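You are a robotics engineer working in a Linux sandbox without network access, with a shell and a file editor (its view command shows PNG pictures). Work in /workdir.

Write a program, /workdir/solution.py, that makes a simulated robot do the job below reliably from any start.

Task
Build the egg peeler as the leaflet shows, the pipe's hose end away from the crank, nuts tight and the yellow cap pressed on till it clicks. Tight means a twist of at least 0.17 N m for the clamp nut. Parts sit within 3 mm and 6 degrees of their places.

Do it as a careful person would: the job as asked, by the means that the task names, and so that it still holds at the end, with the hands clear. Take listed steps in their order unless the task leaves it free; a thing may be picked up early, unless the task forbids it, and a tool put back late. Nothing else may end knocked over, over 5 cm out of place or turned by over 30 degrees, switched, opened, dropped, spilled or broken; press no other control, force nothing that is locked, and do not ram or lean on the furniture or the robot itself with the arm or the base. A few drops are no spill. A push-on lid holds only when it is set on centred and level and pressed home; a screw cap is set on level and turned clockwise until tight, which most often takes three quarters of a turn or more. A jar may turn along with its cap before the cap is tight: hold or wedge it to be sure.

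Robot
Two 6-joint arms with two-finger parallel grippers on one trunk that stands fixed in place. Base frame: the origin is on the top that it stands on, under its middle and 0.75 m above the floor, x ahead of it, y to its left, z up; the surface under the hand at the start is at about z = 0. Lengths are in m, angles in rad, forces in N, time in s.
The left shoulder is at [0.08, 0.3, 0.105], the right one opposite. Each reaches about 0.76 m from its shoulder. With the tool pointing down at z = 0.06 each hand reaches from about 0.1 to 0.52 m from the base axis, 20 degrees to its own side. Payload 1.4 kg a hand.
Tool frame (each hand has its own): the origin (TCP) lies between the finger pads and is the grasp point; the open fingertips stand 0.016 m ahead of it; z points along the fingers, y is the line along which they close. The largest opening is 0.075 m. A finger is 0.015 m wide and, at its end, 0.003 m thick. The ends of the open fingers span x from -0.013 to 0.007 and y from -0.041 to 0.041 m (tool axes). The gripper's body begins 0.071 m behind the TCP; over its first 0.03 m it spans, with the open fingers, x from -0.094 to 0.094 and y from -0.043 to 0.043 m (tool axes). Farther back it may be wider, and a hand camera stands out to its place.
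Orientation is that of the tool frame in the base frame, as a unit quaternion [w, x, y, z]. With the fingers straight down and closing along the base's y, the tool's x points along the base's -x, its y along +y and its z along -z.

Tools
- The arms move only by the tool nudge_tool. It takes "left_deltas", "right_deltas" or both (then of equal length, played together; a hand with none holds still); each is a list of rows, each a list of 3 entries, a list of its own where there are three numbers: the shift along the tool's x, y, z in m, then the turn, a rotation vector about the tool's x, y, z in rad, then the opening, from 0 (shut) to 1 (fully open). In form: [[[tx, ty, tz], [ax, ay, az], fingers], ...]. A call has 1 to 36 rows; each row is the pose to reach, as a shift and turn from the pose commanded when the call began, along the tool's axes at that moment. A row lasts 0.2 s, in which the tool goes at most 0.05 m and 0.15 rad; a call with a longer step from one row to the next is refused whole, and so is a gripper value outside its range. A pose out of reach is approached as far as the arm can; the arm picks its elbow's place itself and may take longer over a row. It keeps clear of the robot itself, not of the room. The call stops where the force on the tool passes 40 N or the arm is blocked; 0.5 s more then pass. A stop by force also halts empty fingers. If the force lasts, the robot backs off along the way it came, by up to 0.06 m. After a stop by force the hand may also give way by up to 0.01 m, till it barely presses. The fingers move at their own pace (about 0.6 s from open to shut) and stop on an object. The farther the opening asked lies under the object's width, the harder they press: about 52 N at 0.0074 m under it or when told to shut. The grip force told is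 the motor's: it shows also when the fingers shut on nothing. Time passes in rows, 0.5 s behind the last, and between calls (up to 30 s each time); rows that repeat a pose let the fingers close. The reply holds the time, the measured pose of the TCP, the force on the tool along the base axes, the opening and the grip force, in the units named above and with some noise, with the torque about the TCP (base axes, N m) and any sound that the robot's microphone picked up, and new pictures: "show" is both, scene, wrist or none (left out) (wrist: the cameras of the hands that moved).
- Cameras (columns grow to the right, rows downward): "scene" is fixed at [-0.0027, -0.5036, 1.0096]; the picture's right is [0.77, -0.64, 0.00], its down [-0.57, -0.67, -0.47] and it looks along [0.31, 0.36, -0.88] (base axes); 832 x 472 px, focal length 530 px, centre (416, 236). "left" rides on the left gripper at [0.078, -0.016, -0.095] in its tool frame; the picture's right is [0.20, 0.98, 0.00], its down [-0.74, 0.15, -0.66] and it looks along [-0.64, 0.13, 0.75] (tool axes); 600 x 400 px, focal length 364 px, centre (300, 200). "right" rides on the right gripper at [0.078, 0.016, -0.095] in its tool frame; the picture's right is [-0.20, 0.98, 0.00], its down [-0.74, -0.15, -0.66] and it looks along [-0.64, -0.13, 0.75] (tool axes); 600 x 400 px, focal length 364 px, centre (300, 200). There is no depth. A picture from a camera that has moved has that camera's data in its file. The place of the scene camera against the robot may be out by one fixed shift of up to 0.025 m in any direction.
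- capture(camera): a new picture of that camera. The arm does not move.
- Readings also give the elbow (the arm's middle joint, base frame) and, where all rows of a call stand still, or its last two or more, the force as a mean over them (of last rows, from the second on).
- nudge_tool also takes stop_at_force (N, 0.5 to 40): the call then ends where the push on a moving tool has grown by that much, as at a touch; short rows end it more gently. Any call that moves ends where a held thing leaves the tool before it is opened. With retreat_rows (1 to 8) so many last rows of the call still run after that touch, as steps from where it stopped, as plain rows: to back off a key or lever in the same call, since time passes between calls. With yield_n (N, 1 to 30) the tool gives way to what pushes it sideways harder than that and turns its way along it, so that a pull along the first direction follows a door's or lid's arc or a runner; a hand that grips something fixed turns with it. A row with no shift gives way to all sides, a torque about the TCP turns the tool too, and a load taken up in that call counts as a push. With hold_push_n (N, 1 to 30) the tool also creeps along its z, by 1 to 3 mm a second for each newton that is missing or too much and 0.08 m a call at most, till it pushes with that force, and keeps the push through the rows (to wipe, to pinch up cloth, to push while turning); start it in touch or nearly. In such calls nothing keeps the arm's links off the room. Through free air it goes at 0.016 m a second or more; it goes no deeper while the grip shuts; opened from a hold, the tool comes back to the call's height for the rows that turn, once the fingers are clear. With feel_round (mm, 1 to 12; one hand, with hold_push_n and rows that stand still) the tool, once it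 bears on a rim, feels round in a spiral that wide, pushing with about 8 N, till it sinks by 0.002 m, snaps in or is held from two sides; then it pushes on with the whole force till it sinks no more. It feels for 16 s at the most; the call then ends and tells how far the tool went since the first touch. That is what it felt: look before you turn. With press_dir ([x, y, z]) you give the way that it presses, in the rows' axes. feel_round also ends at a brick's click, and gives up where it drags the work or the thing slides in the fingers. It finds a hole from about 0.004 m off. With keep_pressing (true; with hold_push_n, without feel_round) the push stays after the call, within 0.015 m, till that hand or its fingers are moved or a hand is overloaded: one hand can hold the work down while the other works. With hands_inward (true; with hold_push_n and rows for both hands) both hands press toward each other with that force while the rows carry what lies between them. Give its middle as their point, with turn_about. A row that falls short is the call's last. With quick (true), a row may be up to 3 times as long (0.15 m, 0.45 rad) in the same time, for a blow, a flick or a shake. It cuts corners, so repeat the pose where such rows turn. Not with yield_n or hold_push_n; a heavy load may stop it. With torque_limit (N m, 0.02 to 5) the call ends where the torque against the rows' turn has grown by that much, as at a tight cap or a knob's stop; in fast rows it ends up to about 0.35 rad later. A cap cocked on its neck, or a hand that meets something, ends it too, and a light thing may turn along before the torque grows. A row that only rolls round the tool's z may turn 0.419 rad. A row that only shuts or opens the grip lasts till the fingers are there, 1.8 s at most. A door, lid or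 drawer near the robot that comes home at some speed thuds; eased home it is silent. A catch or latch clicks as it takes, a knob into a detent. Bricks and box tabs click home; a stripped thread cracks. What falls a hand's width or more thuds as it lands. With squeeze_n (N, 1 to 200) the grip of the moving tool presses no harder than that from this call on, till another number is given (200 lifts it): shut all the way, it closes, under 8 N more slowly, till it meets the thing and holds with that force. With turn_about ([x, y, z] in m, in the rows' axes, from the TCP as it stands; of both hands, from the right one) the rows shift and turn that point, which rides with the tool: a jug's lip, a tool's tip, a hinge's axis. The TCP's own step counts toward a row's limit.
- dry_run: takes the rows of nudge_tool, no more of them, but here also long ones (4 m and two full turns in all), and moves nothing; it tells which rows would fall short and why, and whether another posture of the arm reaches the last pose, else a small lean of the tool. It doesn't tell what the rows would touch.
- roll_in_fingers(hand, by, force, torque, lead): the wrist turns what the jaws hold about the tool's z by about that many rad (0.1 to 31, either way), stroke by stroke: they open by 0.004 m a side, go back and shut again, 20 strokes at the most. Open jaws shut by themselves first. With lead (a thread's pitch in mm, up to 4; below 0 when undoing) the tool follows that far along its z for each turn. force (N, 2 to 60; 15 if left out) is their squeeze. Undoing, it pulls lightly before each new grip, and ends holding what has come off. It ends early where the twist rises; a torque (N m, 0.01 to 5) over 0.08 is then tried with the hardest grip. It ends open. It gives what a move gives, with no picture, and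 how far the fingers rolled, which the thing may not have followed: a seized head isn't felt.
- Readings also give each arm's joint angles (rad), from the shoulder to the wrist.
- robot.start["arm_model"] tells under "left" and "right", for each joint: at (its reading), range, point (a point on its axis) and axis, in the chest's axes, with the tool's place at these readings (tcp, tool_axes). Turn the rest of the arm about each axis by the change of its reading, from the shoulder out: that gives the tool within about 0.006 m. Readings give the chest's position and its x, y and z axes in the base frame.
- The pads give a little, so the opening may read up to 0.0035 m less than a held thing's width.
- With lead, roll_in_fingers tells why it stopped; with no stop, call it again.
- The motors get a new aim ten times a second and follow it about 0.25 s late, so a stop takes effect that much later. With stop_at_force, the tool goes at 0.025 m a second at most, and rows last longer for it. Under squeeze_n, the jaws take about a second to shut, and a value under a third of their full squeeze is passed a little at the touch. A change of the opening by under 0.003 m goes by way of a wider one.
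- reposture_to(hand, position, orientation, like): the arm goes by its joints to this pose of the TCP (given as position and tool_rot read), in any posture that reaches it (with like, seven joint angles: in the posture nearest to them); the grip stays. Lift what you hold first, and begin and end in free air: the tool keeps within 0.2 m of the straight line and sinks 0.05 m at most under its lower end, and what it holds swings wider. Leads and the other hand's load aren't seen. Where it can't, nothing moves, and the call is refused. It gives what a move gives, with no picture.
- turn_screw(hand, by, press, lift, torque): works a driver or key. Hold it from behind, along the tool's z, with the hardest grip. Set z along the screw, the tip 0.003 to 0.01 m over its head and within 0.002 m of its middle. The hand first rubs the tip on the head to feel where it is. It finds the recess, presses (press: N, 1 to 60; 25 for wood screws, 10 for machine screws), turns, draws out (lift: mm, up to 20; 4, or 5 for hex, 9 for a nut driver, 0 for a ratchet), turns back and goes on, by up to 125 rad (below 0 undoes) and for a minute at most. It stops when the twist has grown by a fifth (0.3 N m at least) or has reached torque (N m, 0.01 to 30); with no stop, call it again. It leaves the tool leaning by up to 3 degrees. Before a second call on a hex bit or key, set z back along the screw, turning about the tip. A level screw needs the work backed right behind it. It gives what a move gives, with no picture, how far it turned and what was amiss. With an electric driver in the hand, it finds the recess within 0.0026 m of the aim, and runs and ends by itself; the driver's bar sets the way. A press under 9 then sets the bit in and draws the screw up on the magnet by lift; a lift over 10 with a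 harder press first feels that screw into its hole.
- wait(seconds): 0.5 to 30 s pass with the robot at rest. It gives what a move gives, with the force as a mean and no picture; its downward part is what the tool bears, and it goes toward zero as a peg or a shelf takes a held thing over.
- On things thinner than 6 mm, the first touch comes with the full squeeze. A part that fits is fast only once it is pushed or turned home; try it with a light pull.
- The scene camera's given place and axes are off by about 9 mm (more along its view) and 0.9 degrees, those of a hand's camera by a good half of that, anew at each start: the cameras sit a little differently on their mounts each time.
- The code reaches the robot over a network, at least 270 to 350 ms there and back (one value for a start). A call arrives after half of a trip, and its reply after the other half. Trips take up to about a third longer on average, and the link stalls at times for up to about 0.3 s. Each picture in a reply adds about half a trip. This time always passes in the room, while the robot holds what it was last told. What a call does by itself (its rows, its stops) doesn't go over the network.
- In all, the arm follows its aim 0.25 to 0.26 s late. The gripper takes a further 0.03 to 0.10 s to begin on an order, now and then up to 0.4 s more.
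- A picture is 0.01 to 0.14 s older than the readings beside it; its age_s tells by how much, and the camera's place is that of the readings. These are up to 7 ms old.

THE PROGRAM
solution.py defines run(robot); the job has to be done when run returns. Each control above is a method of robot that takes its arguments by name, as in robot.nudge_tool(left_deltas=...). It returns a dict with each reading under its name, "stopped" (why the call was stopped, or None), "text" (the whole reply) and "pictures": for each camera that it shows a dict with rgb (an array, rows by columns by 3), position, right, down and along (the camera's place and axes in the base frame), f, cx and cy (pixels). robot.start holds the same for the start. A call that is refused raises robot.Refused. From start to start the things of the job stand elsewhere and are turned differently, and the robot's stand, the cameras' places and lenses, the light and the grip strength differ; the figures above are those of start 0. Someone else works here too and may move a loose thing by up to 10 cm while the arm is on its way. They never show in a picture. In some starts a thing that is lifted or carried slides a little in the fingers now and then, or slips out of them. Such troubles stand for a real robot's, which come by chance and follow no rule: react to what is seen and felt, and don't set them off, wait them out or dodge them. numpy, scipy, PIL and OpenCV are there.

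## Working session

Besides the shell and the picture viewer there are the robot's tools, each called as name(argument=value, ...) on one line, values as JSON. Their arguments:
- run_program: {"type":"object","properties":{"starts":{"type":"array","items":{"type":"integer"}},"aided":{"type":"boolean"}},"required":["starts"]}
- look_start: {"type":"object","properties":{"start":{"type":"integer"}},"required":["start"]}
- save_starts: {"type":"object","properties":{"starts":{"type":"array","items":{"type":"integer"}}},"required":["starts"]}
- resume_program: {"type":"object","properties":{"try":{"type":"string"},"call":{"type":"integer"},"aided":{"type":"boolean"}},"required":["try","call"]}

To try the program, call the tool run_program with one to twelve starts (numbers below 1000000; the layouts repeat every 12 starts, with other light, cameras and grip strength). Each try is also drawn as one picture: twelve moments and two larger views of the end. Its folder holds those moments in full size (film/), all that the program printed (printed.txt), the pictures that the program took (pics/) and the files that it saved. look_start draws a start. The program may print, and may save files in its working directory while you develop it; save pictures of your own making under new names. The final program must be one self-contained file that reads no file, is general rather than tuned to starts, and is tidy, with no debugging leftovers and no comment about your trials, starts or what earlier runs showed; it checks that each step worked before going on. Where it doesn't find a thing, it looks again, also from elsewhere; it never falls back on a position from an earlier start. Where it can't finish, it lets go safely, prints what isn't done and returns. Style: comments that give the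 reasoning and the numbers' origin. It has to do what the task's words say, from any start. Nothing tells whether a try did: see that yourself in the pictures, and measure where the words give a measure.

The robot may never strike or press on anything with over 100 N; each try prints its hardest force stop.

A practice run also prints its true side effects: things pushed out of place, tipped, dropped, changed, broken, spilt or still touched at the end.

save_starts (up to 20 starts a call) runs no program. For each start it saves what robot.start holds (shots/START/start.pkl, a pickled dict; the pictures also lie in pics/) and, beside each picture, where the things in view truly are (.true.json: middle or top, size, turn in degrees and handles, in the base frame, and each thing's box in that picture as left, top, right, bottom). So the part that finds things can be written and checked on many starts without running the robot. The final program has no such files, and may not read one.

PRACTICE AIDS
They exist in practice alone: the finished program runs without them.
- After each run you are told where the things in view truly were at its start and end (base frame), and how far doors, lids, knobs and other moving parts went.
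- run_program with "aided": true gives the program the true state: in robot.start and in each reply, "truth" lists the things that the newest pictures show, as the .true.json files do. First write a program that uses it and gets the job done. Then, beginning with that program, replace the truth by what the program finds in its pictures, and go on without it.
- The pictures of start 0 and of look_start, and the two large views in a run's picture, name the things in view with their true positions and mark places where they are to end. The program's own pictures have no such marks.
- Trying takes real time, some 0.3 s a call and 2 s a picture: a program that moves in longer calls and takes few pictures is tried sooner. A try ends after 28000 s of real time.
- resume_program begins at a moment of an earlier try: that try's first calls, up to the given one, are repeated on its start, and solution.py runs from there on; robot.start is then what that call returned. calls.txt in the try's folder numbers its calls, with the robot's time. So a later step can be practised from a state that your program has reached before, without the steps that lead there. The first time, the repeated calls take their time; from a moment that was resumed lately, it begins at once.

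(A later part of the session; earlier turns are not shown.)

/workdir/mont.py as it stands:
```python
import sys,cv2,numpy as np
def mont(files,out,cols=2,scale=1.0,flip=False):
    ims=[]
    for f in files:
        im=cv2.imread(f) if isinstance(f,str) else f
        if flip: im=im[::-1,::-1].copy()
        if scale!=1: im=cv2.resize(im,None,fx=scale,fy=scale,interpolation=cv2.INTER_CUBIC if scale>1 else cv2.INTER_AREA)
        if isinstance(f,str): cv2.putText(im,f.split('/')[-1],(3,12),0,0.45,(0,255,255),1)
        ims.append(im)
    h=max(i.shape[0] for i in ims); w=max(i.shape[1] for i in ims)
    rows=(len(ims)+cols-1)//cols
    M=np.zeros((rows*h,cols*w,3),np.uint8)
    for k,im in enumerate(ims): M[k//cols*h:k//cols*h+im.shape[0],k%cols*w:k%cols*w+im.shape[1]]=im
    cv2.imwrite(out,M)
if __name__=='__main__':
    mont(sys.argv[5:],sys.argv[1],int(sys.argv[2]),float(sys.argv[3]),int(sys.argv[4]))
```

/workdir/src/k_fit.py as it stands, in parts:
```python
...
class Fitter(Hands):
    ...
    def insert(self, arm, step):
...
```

View /tmp/a.png

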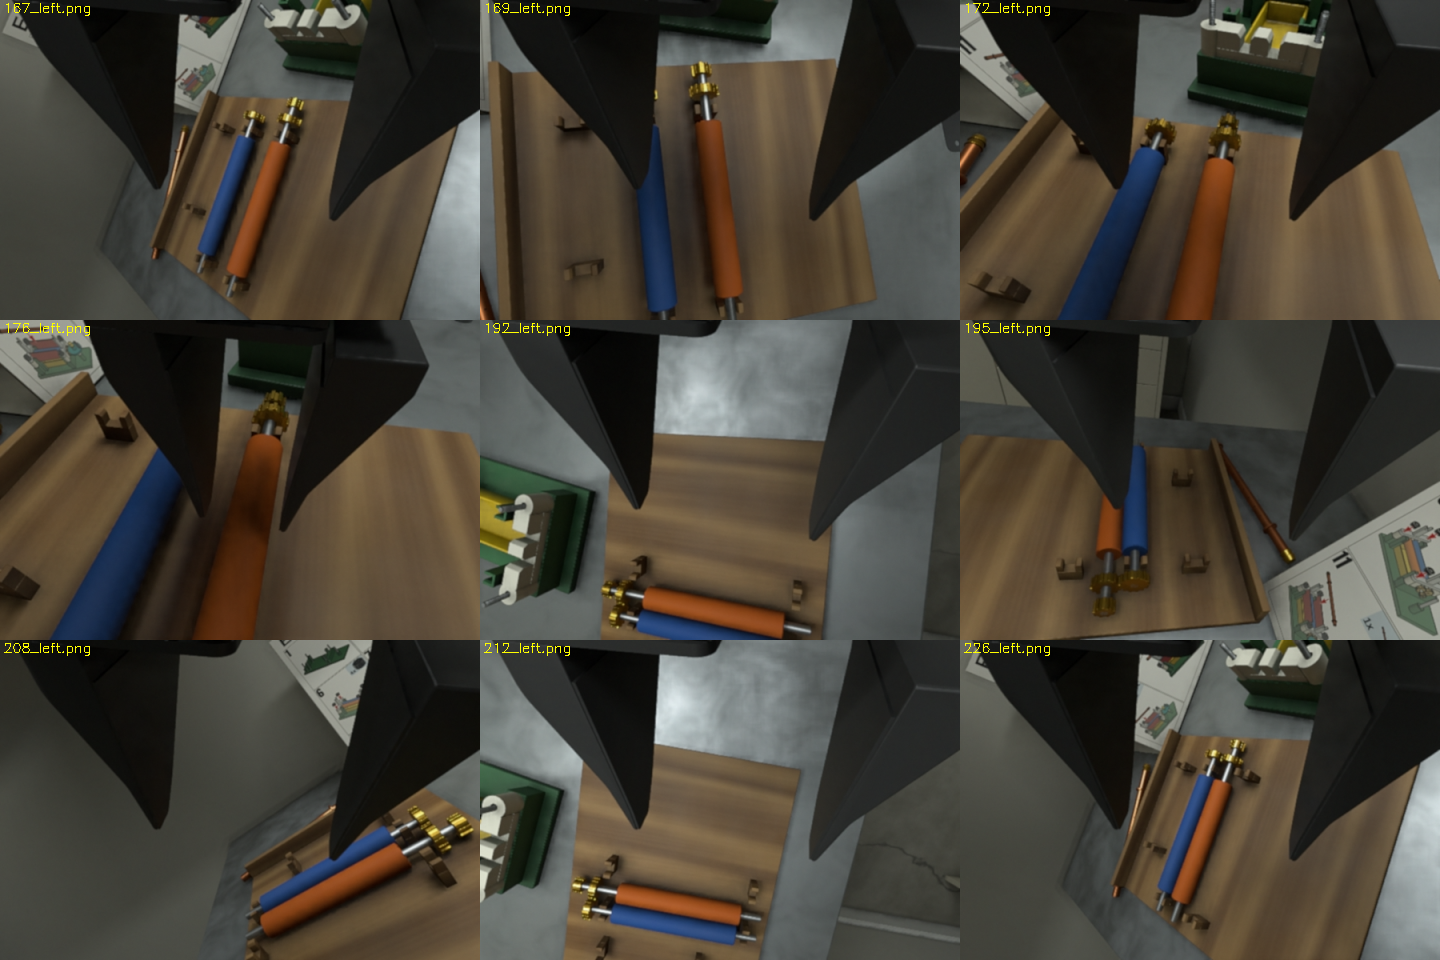

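View /tmp/b.png

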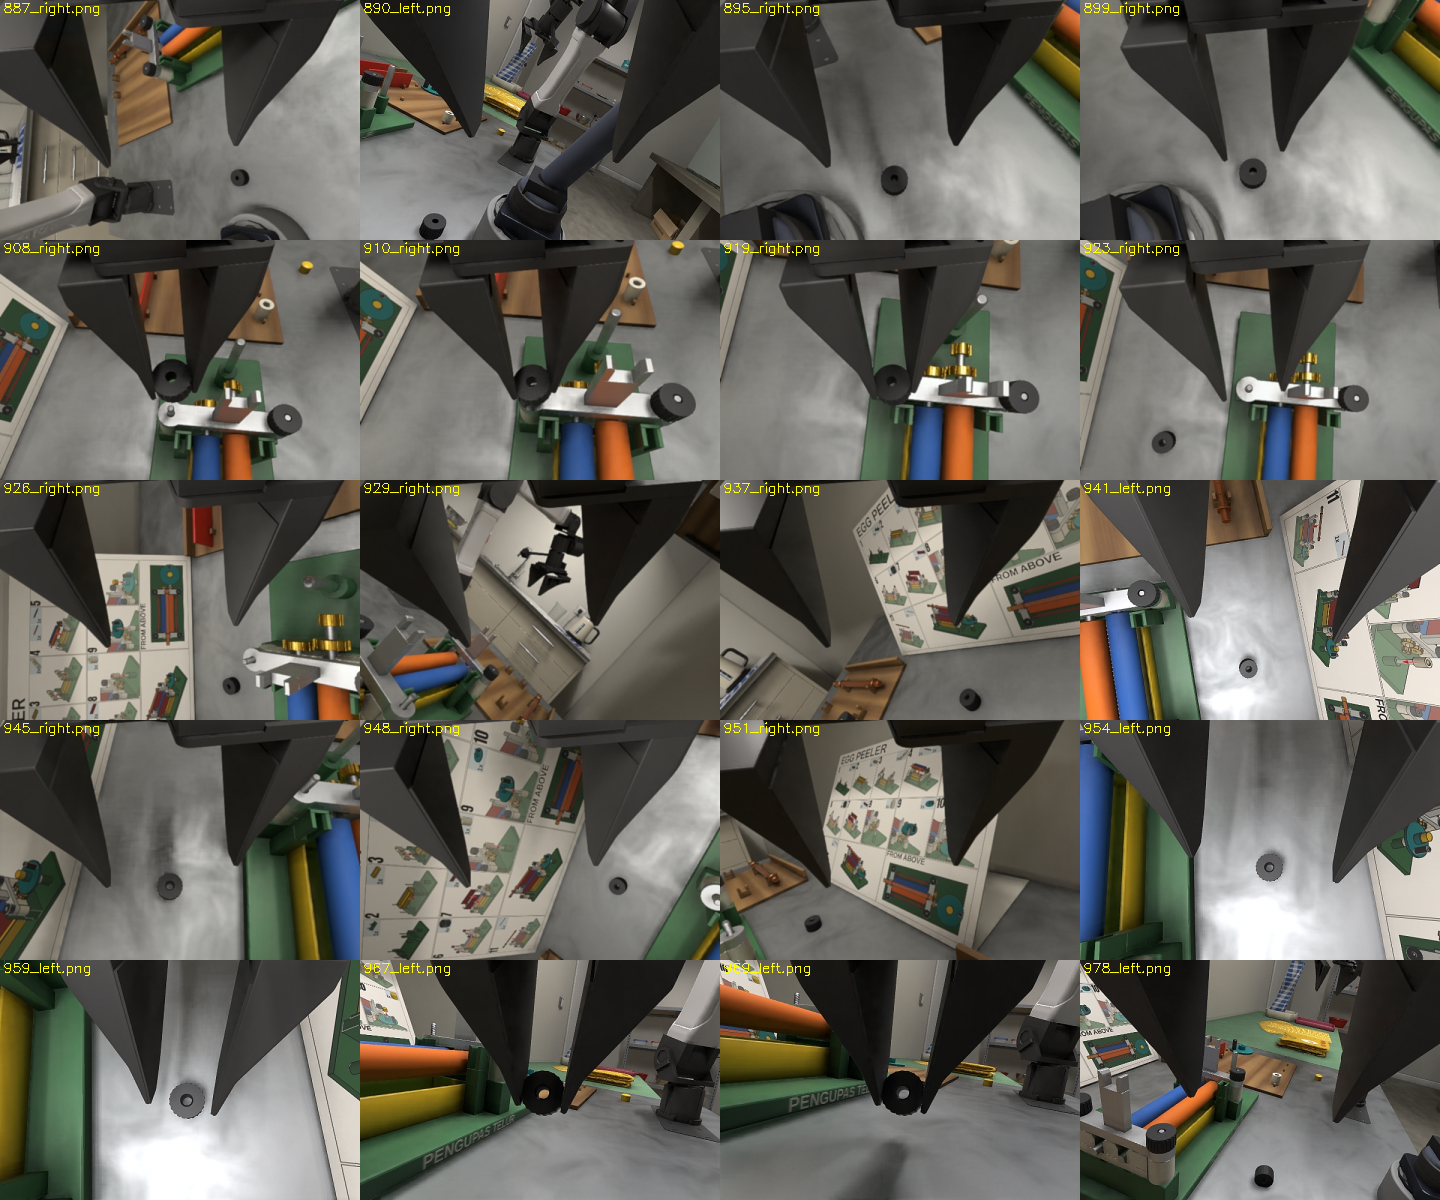

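View /tmp/c.png

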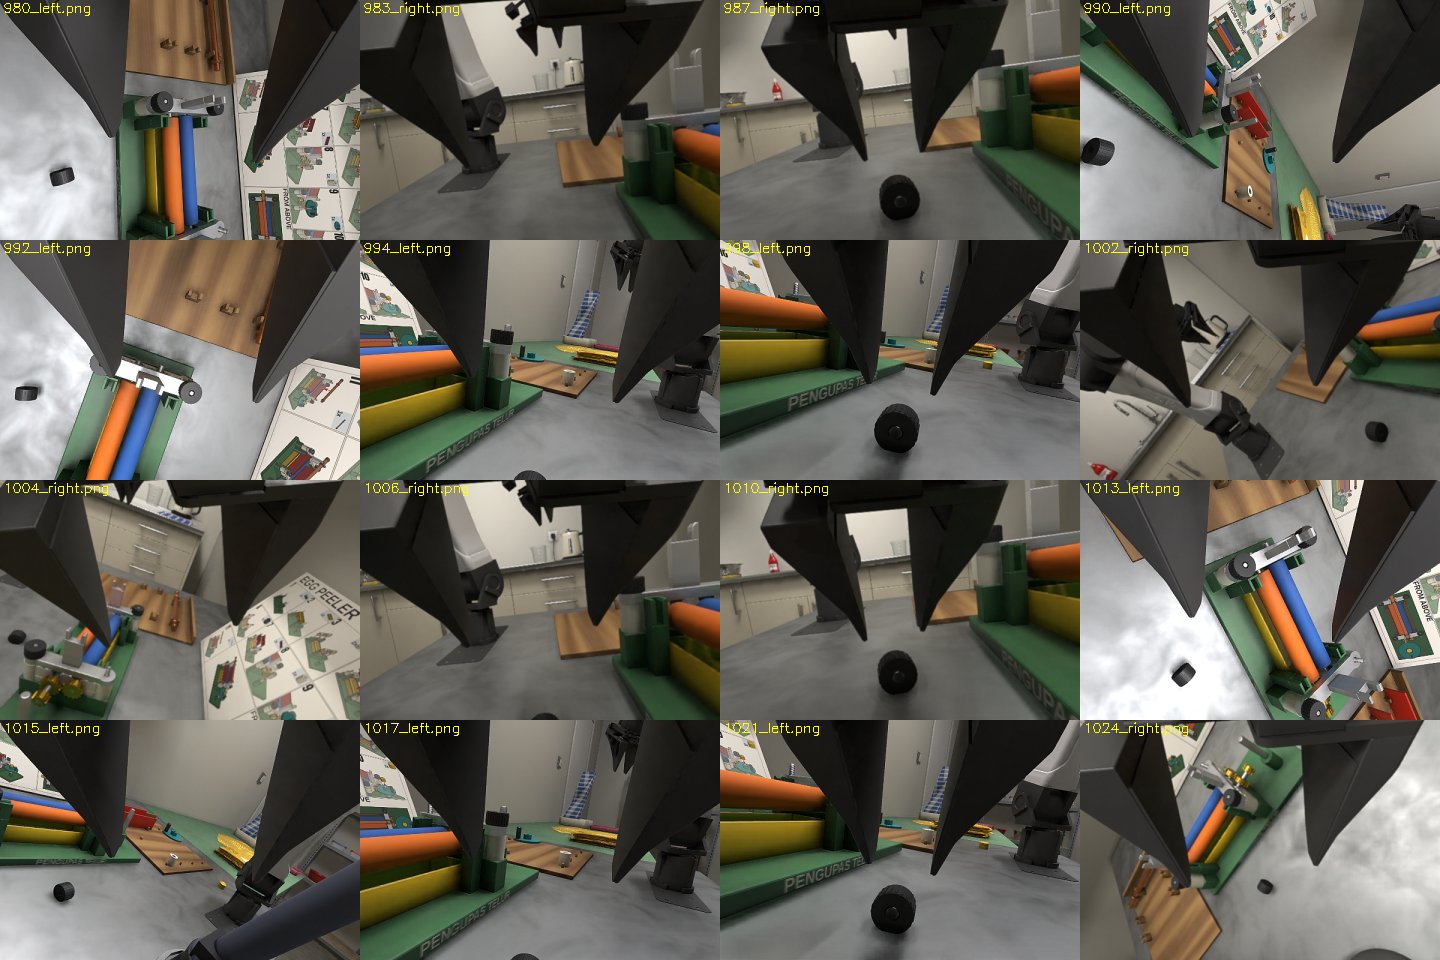

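```bash
cd /workdir; cat > /tmp/z.py <<'EOF'
import cv2,numpy as np,sys
sys.path.insert(0,'/workdir')
from mont import mont
P='/workdir/runs/042_start109/pics/'
L=[('899_right',(1253-1080,172)),('908_right',(172,378-240)),('910_right',(532-360,384-240)),('919_right',(892-720,384-240)),('945_right',(170,886-720)),('954_left',(1269-1080,867-720)),('959_left',(187,1100-960)),('969_left',(902-720,1093-960)),('987_right',(899-720,196)),('998_left',(896-720,428-240)),('1010_right',(897-720,672-480)),('1021_left',(893-720,912-720))]
ims=[]
for n,(x,y) in L:
    im=cv2.imread(P+n+'.png')[::-1,::-1]; x=int(x/0.6); y=int(y/0.6); r=55
    c=cv2.copyMakeBorder(im,r,r,r,r,0)[y:y+2*r,x:x+2*r]
    c=cv2.resize(c,None,fx=3,fy=3,interpolation=cv2.INTER_CUBIC); c=(255*(c/255.)**0.5).astype(np.uint8); cv2.putText(c,n,(3,14),0,0.5,(0,255,255),1); ims.append(c)
mont(ims,'/tmp/z.png',4)
EOF
python /tmp/z.py; sed -n 20,310p src/k_fit.py
```

```text
    def seat_pose(self, step, height):
        return self.scene.frame.pose @ shift(z=height) @ step.seat

    def seating(self, arm, step):
        """The best tool pose for putting the load, as it is held now, on its seat."""
        tools = (GRASPS[step.kind].symmetries @ inv(arm.hold))[None]
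        cost = self.seating_costs(arm, step, tools, np.array([arm.width]), self.relief(arm), True)[0]
        tools = self.seat_pose(step, 0) @ tools[0]
        if not np.isfinite(cost.min()):
            arm.setbacks += [T for T in tools[::1 + len(tools) // 12] if T[2, 2] < -0.3]
            raise Trouble(f"the {step.kind.name} can't be fitted as it is held")
        return tools[np.argmin(cost + 0.5 * np.linalg.norm(tools[:, :3, :3] - arm.tool[:3, :3], axis=(1, 2)))]

    def onto(self, arm, step, height):
        """The tool pose that has the load so much over its seat, turned no more than it must be."""
        return step.kind.nearest(self.seat_pose(step, height), arm.tool @ arm.hold) @ inv(arm.hold)

    def off_seat(self, step, T, height):
        """How far a part at T is from being so much over its seat: a shift and a turn."""
        return gap_between(T, step.kind.nearest(self.seat_pose(step, height), T))

    def clear_view(self, view):
        """That view if it shows enough of the frame past the load, else one from a little aside."""
        arm, whole, relief = view.arm, self.scene.assembly(), self.relief(view.arm)

        def worth(q):
            imagined = copy.copy(view)
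            imagined.joints = q
            imagined.refresh()
            return min(imagined.edges_of(whole, self.scene.frame.pose, arm.held(imagined), 300)[1], 0.4)

        if worth(view.joints) > 0.22:
            return view
        options = [(0.0, view.joints)]
        for far, angle in itertools.product((0.05, 0.09, 0.14), np.arange(0, 360, 45) * DEG):
            q = self.over(arm, shift(far * np.cos(angle), far * np.sin(angle)) @ view.tool, 0.015)
            if arm.ease(q) > 0.03 and crowding(arm.hand, q) < -0.01 \
                    and clearance(relief, arm.true_tool(q[None]), arm.gap, 6, arm.load_points()) > 0.012:
                options.append((worth(q) - 1.5 * far, q))
        self.go(arm, max(options, key=lambda option: option[0])[1])
        return self.look(arm)

    def bring(self, arm, step):
        """Carry the load to just over its seat; tell how well the frame's place is known there."""
        self.go(arm, self.over(arm, shift(z=step.entry) @ self.seating(arm, step), 0.042))
        view = self.look(arm)
        self.fit_load(view)
        known = self.place_frame(self.clear_view(view))
        self.go(arm, arm.joints_for(shift(z=step.entry + 5 * MM) @ self.seating(arm, step)))
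        return known

    def line_up(self, arm, known, goal):
        """Hold the load where goal() says, by the latest pictures, within the parts' millimetre of play."""
        for _ in range(3):
            view = self.look(arm)
            self.fit_load(view)
            before, known = self.scene.frame.pose, self.fit_frame(view, known)
            self.settle(arm, goal(), 1.2 * MM)
            note("  off", gap_between(arm.tool, goal()) * U)
            if FRAME.apart(self.scene.frame.pose, before) < 1.2 * MM:
                break

    def height(self, arm, step):
        return self.off_seat(step, arm.tool @ arm.hold, 0)[2]

    def along_guide(self, arm, step, height):
        """Like `onto`, but straight under a load that has entered: its guide knows best."""
        return shift(*self.off_seat(step, arm.tool @ arm.hold, 0)[:2]) @ self.onto(arm, step, height)

    def lower(self, arm, step, aside):
        """Lower the load, most gently over the first 12 mm, where it may catch. It is pushed with
        4 N where it sticks, and onto a seat that is to bear it."""
        first = max(min(self.height(arm, step), step.entry) - 12 * MM, step.release)
        entered = self.sink(arm, shift(*aside) @ self.onto(arm, step, first), 5 * MM)
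        for _ in range(3):
            down = entered and self.sink(arm, self.along_guide(arm, step, step.release), 12 * MM)
            height = self.height(arm, step)
            if not down or step.release < step.rest + 5 * MM:
                self.push(arm, self.along_guide(arm, step, max(height - MM, step.release)), -4 * EZ)
            entered = self.height(arm, step) < height - 4 * MM
            if down or not entered:
                break
        note(" down", self.off_seat(step, arm.tool @ arm.hold, step.release) * U, arm.force, self.stopped[:60])

    def is_down(self, arm, step):
        self.fit_load(self.look(arm))
        off = self.off_seat(step, arm.tool @ arm.hold, step.release)
        return np.linalg.norm(off[:2]) < 5 * MM and off[2] < 4 * MM and np.linalg.norm(off[3:]) < 4 * DEG

    def centre(self, arm, step):
        """Shift a roller that is down to the middle of its lengthwise play, which is all of the task's
        3 mm. The aim goes on by millimetres till pictures show that the hand has followed: up to 4 mm
        go into the joints' friction and play."""
        self.relax(arm)
        with contextlib.suppress(Missing):  # with too little of the frame in sight, it is left as it is
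            for _ in range(8):
                self.fit_frame(self.look(arm), leeway(1.5, 0.5, 0.1, 0.15))
                axis = self.scene.frame.pose[:3, 0]
                along = self.off_seat(step, arm.tool @ arm.hold, 0)[:3] @ axis
                note("   centre", along / MM, self.off_seat(step, arm.tool @ arm.hold, step.release) * U, arm.force)
                if abs(along) < 0.8 * MM:
                    break
                self.glide(arm, shift(*-MM * np.sign(along) * axis) @ arm.tool, keep=1)

    def drop_in(self, arm, step, known, attempt):
        """Lower the load straight onto its seat. Where it catches, lift it off and try 2 mm aside:
        the arm is too soft to drag it there."""
        self.line_up(arm, known, lambda: self.onto(arm, step, step.entry + 3 * MM))
        aside = np.zeros(3)
        for angle in (0, 180, 90, 270, None):
            self.lower(arm, step, aside)
            if self.is_down(arm, step):
                if step.kind in (DRIVE, IDLER):
                    self.centre(arm, step)
                return True
            off = self.off_seat(step, arm.tool @ arm.hold, 0)
            if angle is None or np.linalg.norm(off[3:]) > 6 * DEG or np.linalg.norm(off[:2]) > 7 * MM:
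                return False
            angle += 45 * attempt + 90 * (step.kind is PAN)  # the pan has least play across the frame
            aside = self.scene.frame.pose[:3, :3] @ rot(EZ * angle * DEG) @ EX * 2 * MM
            self.relax(arm)
            self.glide(arm, shift(*aside) @ self.onto(arm, step, off[2] + 6 * MM), keep=0)
            self.settle(arm, shift(*aside) @ self.onto(arm, step, off[2] + 6 * MM), 0.9 * MM)

    def aslant(self, arm, step, signs, ends):
        """The tool pose that has the guard leaning, with the ends of its lowest edge at places as
        in SLOTTING, and those places. `signs` tell which end goes first and which way it leans."""
        first, second = np.array(ends) * [*signs, 1] * MM + (82 * MM - step.seat[2, 3]) * EZ
        R = swing(EX, unit(first - second) * signs[0]) @ rot(-EX * signs[1] * GUARD_LEAN)
        T = self.seat_pose(step, 0) @ pose(R, first) @ shift(*GUARD.shape.corners.min(0) * [*signs, -1])
        return GUARD.nearest(T, arm.tool @ arm.hold) @ inv(arm.hold), apply(self.seat_pose(step, 0), [first, second])

    def slot_in(self, arm, step, known, attempt):
        """A guard has under a millimetre of play and no chamfers, and its slots are out of sight. So
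        it goes in aslant, one end after the other, and is pushed against their walls to find them."""
        bias = np.array([0, (0, -1.5, 1.5)[attempt], 0])
        choices = list(itertools.product(BOTH, BOTH))
        tools = np.array([[self.aslant(arm, step, signs, SLOTTING[0][0])[0] for signs in choices]])
        cost = grasp_costs(arm, np.eye(4), tools, np.array([arm.width]), self.relief(arm), 0, True)[0]
        # The end nearer to the fingers goes first, and in turn the other if that fails.
        first = np.sign(apply(inv(self.seat_pose(step, 0)), arm.tool[:3, 3])[0]) * (-1) ** attempt
        signs = choices[np.argmin(np.minimum(cost, 50) + [3 * (end != first) for end, _ in choices])]
        note("  slot", signs, cost, first)
        self.glide(arm, shift(z=3 * MM) @ self.aslant(arm, step, signs, SLOTTING[0][0])[0])
        self.line_up(arm, known, lambda: self.aslant(arm, step, signs, SLOTTING[0][0] + bias)[0])
        for ends, force, end in SLOTTING[1:]:
            T, places = self.aslant(arm, step, signs, ends + bias)
            self.push(arm, T, self.scene.frame.pose[:3, :3] @ (np.array(force) * [*signs, 1]), places[end])
            reached = apply(arm.tool @ inv(T), places)
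            note("   ends", (apply(inv(self.seat_pose(step, 0)), reached) / MM * [*signs, 1]).ravel(), arm.force)
            if np.linalg.norm((reached - places)[:, :2], axis=1).max() > 7.5 * MM:  # it has slid over a wall
                return False
        self.glide(arm, self.along_guide(arm, step, self.height(arm, step)), keep=0)
        self.lower(arm, step, np.zeros(3))
        return self.is_down(arm, step)

    def insert(self, arm, step):
        for attempt in range(3):
            if (self.slot_in if step.kind is GUARD else self.drop_in)(arm, step, self.bring(arm, step), attempt):
                return
            self.relax(arm)
            self.rise(arm, step.entry + 0.015 - self.height(arm, step))
        arm.setbacks.append(self.onto(arm, step, 0))
        raise Trouble(f"the {step.kind.name} does not go onto its seat")

    def see_on_seat(self, view, thing, step, expected):
        """Find a part that has been let go at its seat, or has stuck on the way down to it."""
        hiders = self.scene.hiders(view, self.seat_pose(step, 0), thing.kind.radius, [thing] + self.scene.of(TRAY))
        best = None
        for height in [expected, *np.arange(0, step.entry + 5 * MM, 5 * MM)]:
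            match = rate(view, thing.kind, self.seat_pose(step, height), hiders, (5, 3, 1.5, 0.8), leeway(1, 3, 2, 2))
            if best is None or match.score > best.score + 0.08:
                best = match
            if best.score > 0.6:
                break
        if thing.kind is WHEEL:
            best = with_handle(view, best, hiders)
        if thing.kind.long:
            shifted = [rate(view, thing.kind, best.pose @ shift(x * MM), hiders, (4, 2.5, 1.5, 0.8), leeway(2, 2, 1, 1))
                       for x in (0, -6, 6, -12, 12, -18, 18)]
            best = max(shifted, key=lambda match: match.score + 0.015 * (match is shifted[0]))
            note("   along", np.array([m.score for m in shifted]) * 100, np.array([self.off_seat(step, m.pose, 0)[:3] @ self.scene.frame.pose[:3, 0] for m in shifted]) / MM)
        note(" seated", thing.kind.name, best.score, best.share, self.off_seat(step, best.pose, expected) * U)
        return best

    def check_seat(self, arm, thing, step):
        """Count a part as fitted if it is seen within the task's 3 mm and safely within its 6 degrees.
        Lengthwise, its neighbours keep a long part within those 3 mm or else 10 mm off. Heights are
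        what one picture tells worst, and no part but a nut that is upside down can lie too low."""
        thing.pose, views = self.seat_pose(step, step.rest), []
        for _ in range(3):
            views.append(self.view_of(thing, arm, views) if views or thing.kind.long else self.look(arm))
            self.place_frame(views[-1])
            match = self.see_on_seat(views[-1], thing, step, step.rest)
            off = self.off_seat(step, match.pose, step.rest)
            if thing.kind is NUT and match.score > 0.5 and off[2] < -3 * MM:  # it has slid past the thread
                match = match._replace(pose=match.pose @ turn(EX, np.pi))
                continue
            apart = off[:3] @ self.scene.frame.pose[:3, :3] * [0.6 if thing.kind.long else 1, 1, 0.7 * (off[2] > 0)]
            if match.score > 0.33 and np.linalg.norm(apart) < 3 * MM and np.linalg.norm(off[3:]) < 5 * DEG:
                thing.seat, thing.pose = shift(z=step.rest) @ step.seat, self.seat_pose(step, step.rest)
                return
            if len(views) > 1 and match.score > 0.5:
                break
        if match.score < 0.33:
            raise Missing(thing)
        thing.pose = match.pose
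        raise Trouble(f"the {thing.kind.name} is not down on its seat")

    def plan_strokes(self, nut, step):
        """The arm, and the tool poses over the nut's seat, of the longest easy clockwise stroke.
        The hand stays 2.5 mm high, so that the pads cover the nut all along its 6 mm of thread."""
        leans = turns(1, np.pi + np.arange(-50, 51, 5) * DEG) @ shift(PAD_MIDDLE, 0, -11 * MM)
        tools = shift(z=2.5 * MM) @ turns(2, -np.arange(0, 2 * np.pi, STROKE_STEP)) @ leans[:, None]
        best = (0,)
        for arm in self.arms:
            cost = np.tile(grasp_costs(arm, self.seat_pose(step, 0), tools, np.full(len(tools), NUT_OPENING),
                                       self.relief(arm, [nut]), 0.004), 2)
            for n in range(4, 20):
                worst = sliding_window_view(cost, n, axis=1).max(-1)
                k, first = np.unravel_index(worst.argmin(), worst.shape)
                worth = (n - 1) / (2.5 + worst[k, first])
                if worth > best[0]:
                    best = worth, arm, tools[k, np.arange(first, first + n) % tools.shape[1]]
        if len(best) == 1:
            raise Trouble("no hand can turn the nut")
        return best[1:]

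    def stroke(self, arm, tools):
        """Turn the nut through these poses or till it resists, open and go back; tell how far
        it went, and whether its twist stopped it."""
        self.settle(arm, tools[0], 1.8 * MM)
        start, path = arm.tool, arm.joints_for(tools)
        path += joint_angles(arm.hand, arm.aim) - arm.joints
        rows = np.linspace(0, len(path) - 1, int(strides(tools).sum() / 0.93) + 2)
        ahead = [np.interp(rows, np.arange(len(path)), angles) for angles in path.T]
        arm.opening = 0.0
        self.play({arm: np.array([arm.aim, *tool_pose(arm.hand, np.transpose(ahead))[1:]])}, torque_limit=NUT_TWIST)
        turned, stopped = -gap_between(arm.tool, start)[5], self.stopped
        note("   stroke", turned / DEG, gap_between(arm.tool, start)[:3] / MM, arm.gap / MM, stopped[:70])
        if not arm.grips or (stopped and "torque" not in stopped):
            raise Trouble("the fingers came off the nut")
        arm.opening = NUT_OPENING / FULL_GAP
        back = path[max(int(turned / STROKE_STEP - 0.5), 0)::-1]
        self.play({arm: np.array([arm.aim, *paced(arm.hand, np.r_[[joint_angles(arm.hand, arm.aim)], back], 2.4)])},
                  quick=True)
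        return turned, bool(stopped)

    def tighten(self, nut, step):
        arm, tools = self.plan_strokes(nut, step)
        note("TURN", arm.hand, len(tools) * 7.5 - 7.5, (self.seat_pose(step, 0) @ tools[0])[:3, 2] * 10, tools[0][:3, 3] / MM)
        arm.opening = NUT_OPENING / FULL_GAP
        self.go(arm, self.over(arm, self.seat_pose(step, 0) @ tools[len(tools) // 2], 0.03))
        self.place_frame(self.look(arm))
        tools = self.seat_pose(step, 0) @ tools
        self.go(arm, self.over(arm, tools[0], 0.022))
        self.descend(arm, self.way_down(arm, tools[0], 0.025))
        total, held_fast = 0.0, 0
        while held_fast < 2:  # the second stroke in a row that the twist stops has to stop at once
            if total > 11 * 2 * np.pi:  # a nut's 6 mm of thread take six and a half turns
                raise Trouble("the nut turns without getting tight")
            turned, resisted = self.stroke(arm, tools)
            total += turned + 5 * DEG
            held_fast = resisted * (held_fast + 1 if turned < 15 * DEG else 1)
        self.lift_clear(arm)
        nut.seat = step.seat
        view = self.look(arm)
        self.place_frame(view)
        match = self.see_on_seat(view, nut, step, 0)
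        note("TIGHT", total / 2 / np.pi)
        if match.score < 0.33 or self.off_seat(step, match.pose, 0)[2] > 2.5 * MM:
            raise Trouble("the nut resists before it is down")

    def press_home(self, arm, step):
        """Press the cap on while the fingers keep it level, 3 N harder each time; its catch takes about 11 N."""
        T = self.along_guide(arm, step, self.height(arm, step) - MM)
        for force in range(7, 29, 3):
            self.push(arm, T, -force * EZ)
            note("  press", force, arm.force, self.off_seat(step, arm.tool @ arm.hold, 0) * U, self.heard, self.stopped[:60])
            if "snap" in self.heard or "click" in self.heard:
                return
        arm.setbacks.append(T)
        raise Trouble("the cap has not clicked")


STROKE_STEP = 7.5 * DEG
NUT_OPENING = 0.029  # 3 mm to spare on each side of a nut
NUT_TWIST = 0.32  # the task's 0.17 N m, and up to 0.1 N m that the wrist's friction adds to the reading
```

View /tmp/z.png

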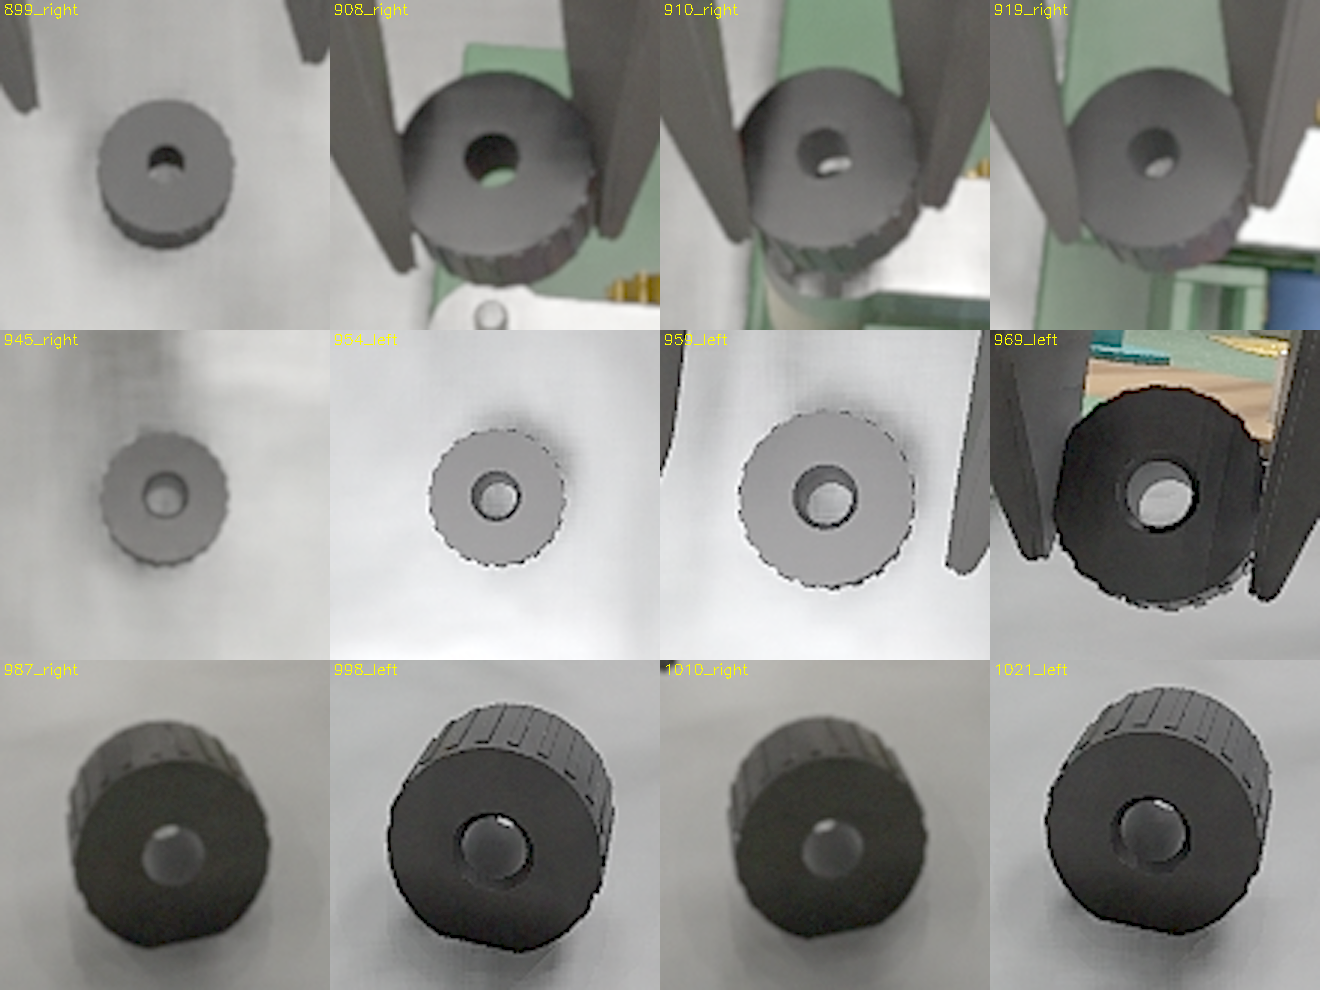

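```bash
cd /workdir; grep -n -i "roller\|DRIVE\|IDLER" -A3 src/b_models.py | head -70; grep -n "class Thing" -A22 src/f_scene.py; grep -n "def wrong_face" -A13 src/j_hands.py; grep -n "def lengthwise_as" -A10 src/*.py; grep -n "def at_rest" -A12 src/f_scene.py; grep -n "def detours" -A20 src/j_hands.py
```

```text
7:PIERS, STUD_Y, ROLLER_Y, GUARD_Y, SPINDLE_XY = (-125, 45), 47, 13, 35, (113, -13)
8-PLATE_TOP, PIER_TOP, STUD_TOP, SLOT_FLOOR, BOSS_TOP, SPINDLE_TOP = 16, 49.6, 99.6, 60.5, 48, 105.4
9-BOTH = (-1, 1)
10-
--
61:def roller_shape(driven):
62-    """Its origin is in the middle of the rubber; the gears are toward +x."""
63-    solids = [shaft(12, (-73, 73)), shaft(13, (98.2, 106), False),
64:              shaft(4, (-99.5, 117.6 if driven else 98.2), False)]
65:    return Shape(solids + [shaft(8.5, (117.6, 127.5), False)] * driven)
66-
67-
68-def pipe_shape():
--
152:DRIVE = Kind("drive roller", roller_shape(True), "orange", spin=EX, weight=1.45)
153:IDLER = Kind("idle roller", roller_shape(False), "blue", spin=EX, weight=1.4)
154-CLAMP = Kind("bearing clamp", clamp_shape(), "pale", 2, (EZ, EX - 0.13 * EZ), flips=[EZ])
155-NUT = Kind("clamp nut", ring_shape(11.4, 14, 3.1), "dark", 4, (EZ, EX), EZ, [EX])
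156-GUARD = Kind("side guard", Shape([box((-68.6, 68.6), (-1.9, 1.9), (-20.8, 20.8))]), "red", 2,
--
162:PARTS = (PAN, BLOCK, DRIVE, IDLER, CLAMP, NUT, GUARD, SPACER, WHEEL, CAP, PIPE)
163-TRAY = Kind("tray", tray_shape([]), "wood", 2, facing=True)
164-FITTED_TRAYS = {"left": tray_shape(cradles()), "right": tray_shape(pegs())}
165-LEAFLET = Kind("leaflet", leaflet_shape(), "pale", facing=True)
--
169:CRADLED = {DRIVE: [(-11, 12, 26)], IDLER: [(44, 12.5, 26)], PIPE: [(101, -12.7, 28)],
170-           GUARD: [(55, 50, 31), (110, 50, 31)]}
9:class Thing:
10-    """Something on the table. A part that has been fitted has a `seat`: its pose on the frame."""
11-
12-    def __init__(self, kind, T, belief=0.0):
13-        self.kind, self.shape, self.pose, self.belief = kind, kind.shape, T, belief
14-        self.seat = None
15-        self.held = False
16-
17-    @property
18-    def place(self):
19-        return self.pose[:3, 3]
20-
21-    def overlaps(self, other):
22-        if np.linalg.norm(self.place - other.place) > self.kind.radius + other.kind.radius:
23-            return False
24-        return any(np.mean(a.shape.depth(apply(inv(a.pose) @ b.pose, b.shape.body)) > -2.5 * MM) > 0.45
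25-                   for a, b in ((self, other), (other, self)))
26-
27-
28-# The robot's own fixed parts: the camera mast and the column of each arm.
29-MAST = Shape([post(0, 0, 56, (0, 60)), post(0, 0, 36, (60, 900))])
30-ARM_FOOT = Shape([post(0, 0, 42, (0, 70))])
31-ROBOT_PARTS = [(MAST, np.eye(4))] + [(ARM_FOOT, shift(*BASE[hand])) for hand in HANDS]
56:def wrong_face(view, T):
57-    """Whether a nut that is taken to lie at T clearly shows the other face than it then should. Its
58-    hole is countersunk on the underside, from a radius of 3.1 mm to 4.3. There, that face has
59-    an edge at least half as strong as the hole's, and the upper face at most a fifth."""
60-    facing = T[:3, 2] @ unit(view.eye - T[:3, 3])
61-    centres = np.array([(x, y, 7 * np.sign(facing)) for x, y in itertools.product(np.linspace(-1, 1, 9), repeat=2)])
62-    circles = np.arange(2.7, 4.8, 0.2)[:, None, None] * turns(2, np.arange(0, 360, 10) * DEG)[:, :3, 0]
63-    uv = np.float32(view.pixels(apply(T, np.vstack(centres[:, None, None] + circles) * MM)))
64-    grey = cv2.remap(np.log(view.image.mean(2) + 8), uv[..., 0], uv[..., 1], cv2.INTER_CUBIC)
65-    grey = grey.reshape(len(centres), len(circles), -1)
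66-    edges = np.median(np.abs(grey[:, 2:] - grey[:, :-2]), axis=2).max(0)
67-    note("  face", facing, edges[-3:].max() / (edges[:3].max() + 1e-9), edges.max())
68-    return abs(facing) > 0.6 and edges.max() > 0.15 and (edges[-3:].max() > 0.36 * edges[:3].max()) == (facing > 0)
69-
src/b_models.py:134:    def lengthwise_as(self, T, other, point):
src/b_models.py-135-        """T, for a long thing shifted along itself till that point is as far along it as in `other`."""
src/b_models.py-136-        return T @ shift(self.long * apply(inv(T), point)[0] - self.long * apply(inv(other), point)[0])
src/b_models.py-137-
src/b_models.py-138-    def rest_like(self, T):
src/b_models.py-139-        """The way of lying that T comes nearest to."""
src/b_models.py-140-        return min(self.rests, key=lambda rest: min(self.apart(turn(EZ, angle) @ pose(rest[:3, :3]), pose(T[:3, :3]))
src/b_models.py-141-                                                    for angle in np.arange(0, 360, 30) * DEG))
src/b_models.py-142-
src/b_models.py-143-    def apart(self, T, other):
src/b_models.py-144-        """About how far the points of this kind of thing lie apart in two poses."""
137:    def at_rest(self, kind, T):
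138-        """How a part comes to rest that is let go on the ground at T, flat or leaning a little."""
139-        rest = kind.rest_like(T)
140-        up = rest[2, :3] if kind.spin is None or abs(rest[2, :3] @ kind.spin) > 0.9 else T[2, :3]
141-        up = up * np.sign(up @ T[2, :3])
142-        return pose(swing(T[:3, :3] @ up, EZ) @ T[:3, :3], (*T[:2, 3], self.ground(T[:2, 3]) + rest[2, 3]))
143-
144-    def first_fit(self, view, kind, T):
145-        """Bring a rough find down to its ground and fit it; parts also lean on edges and pegs."""
146-        if kind in PARTS:
147-            T = view.at_height(T, T[2, 3] + self.ground(T[:2, 3]))
148-            hiders = self.hiders(view, T, kind.radius, self.of(TRAY))
149-            return rate(view, kind, T, hiders, (3, 2, 1.3, 0.8), leeway(8, 3, 12, 10))
130:    def detours(self, thing):
131-        """Stops for a thing, and for each the number of the one in whose pose it comes to rest. The
132-        hand's body meets the table before it has tilted a part by 90 degrees, so a part is also let go
133-        leaning, by 24 degrees from upright or 18 from its side (a nut on its side tips over at 31)."""
134-        kind, relief = thing.kind, self.relief(None, [thing])
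135-        stops = self.stops(kind, relief, kind.rests[0])
136-        leanings = []
137-        if thing.pose[2, 2] < 0.5:
138-            leanings += [(end, leaning(kind, stops[end], rot(EZ * angle * DEG) @ EX, 24 * DEG))
139-                         for end in range(min(len(stops), 3)) for angle in range(0, 360, 45)]
140-            rest = self.scene.at_rest(kind, thing.pose)
141-            stops += self.stops(kind, relief, shift(*-rest[:2, 3], -self.scene.ground(rest[:2, 3])) @ rest)[::2]
142-        if thing.pose[2, 2] < -0.5 and abs(kind.rests[-1][2, 2]) < 0.5:  # it is turned over by way of its side
143-            for T, twin in zip(self.stops(kind, relief, kind.rests[-1]), itertools.cycle(kind.twins)):
144-                stops.append(T @ twin)
145-                leanings.append((len(stops) - 1, leaning(kind, T @ twin, np.cross(EZ, stops[-1][:3, 2]), 18 * DEG)))
146-        return stops + [T for _, T in leanings], [*range(len(stops)), *(end for end, _ in leanings)]
147-
148-    def plan(self, thing, step, detours=True, handicaps=(0, 0)):
149-        """The first carry of the cheapest way to get a thing to its seat. Where no grasp suits
150-        both ends, that way leads over up to three stops on the table. Each arm's handicap is
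```

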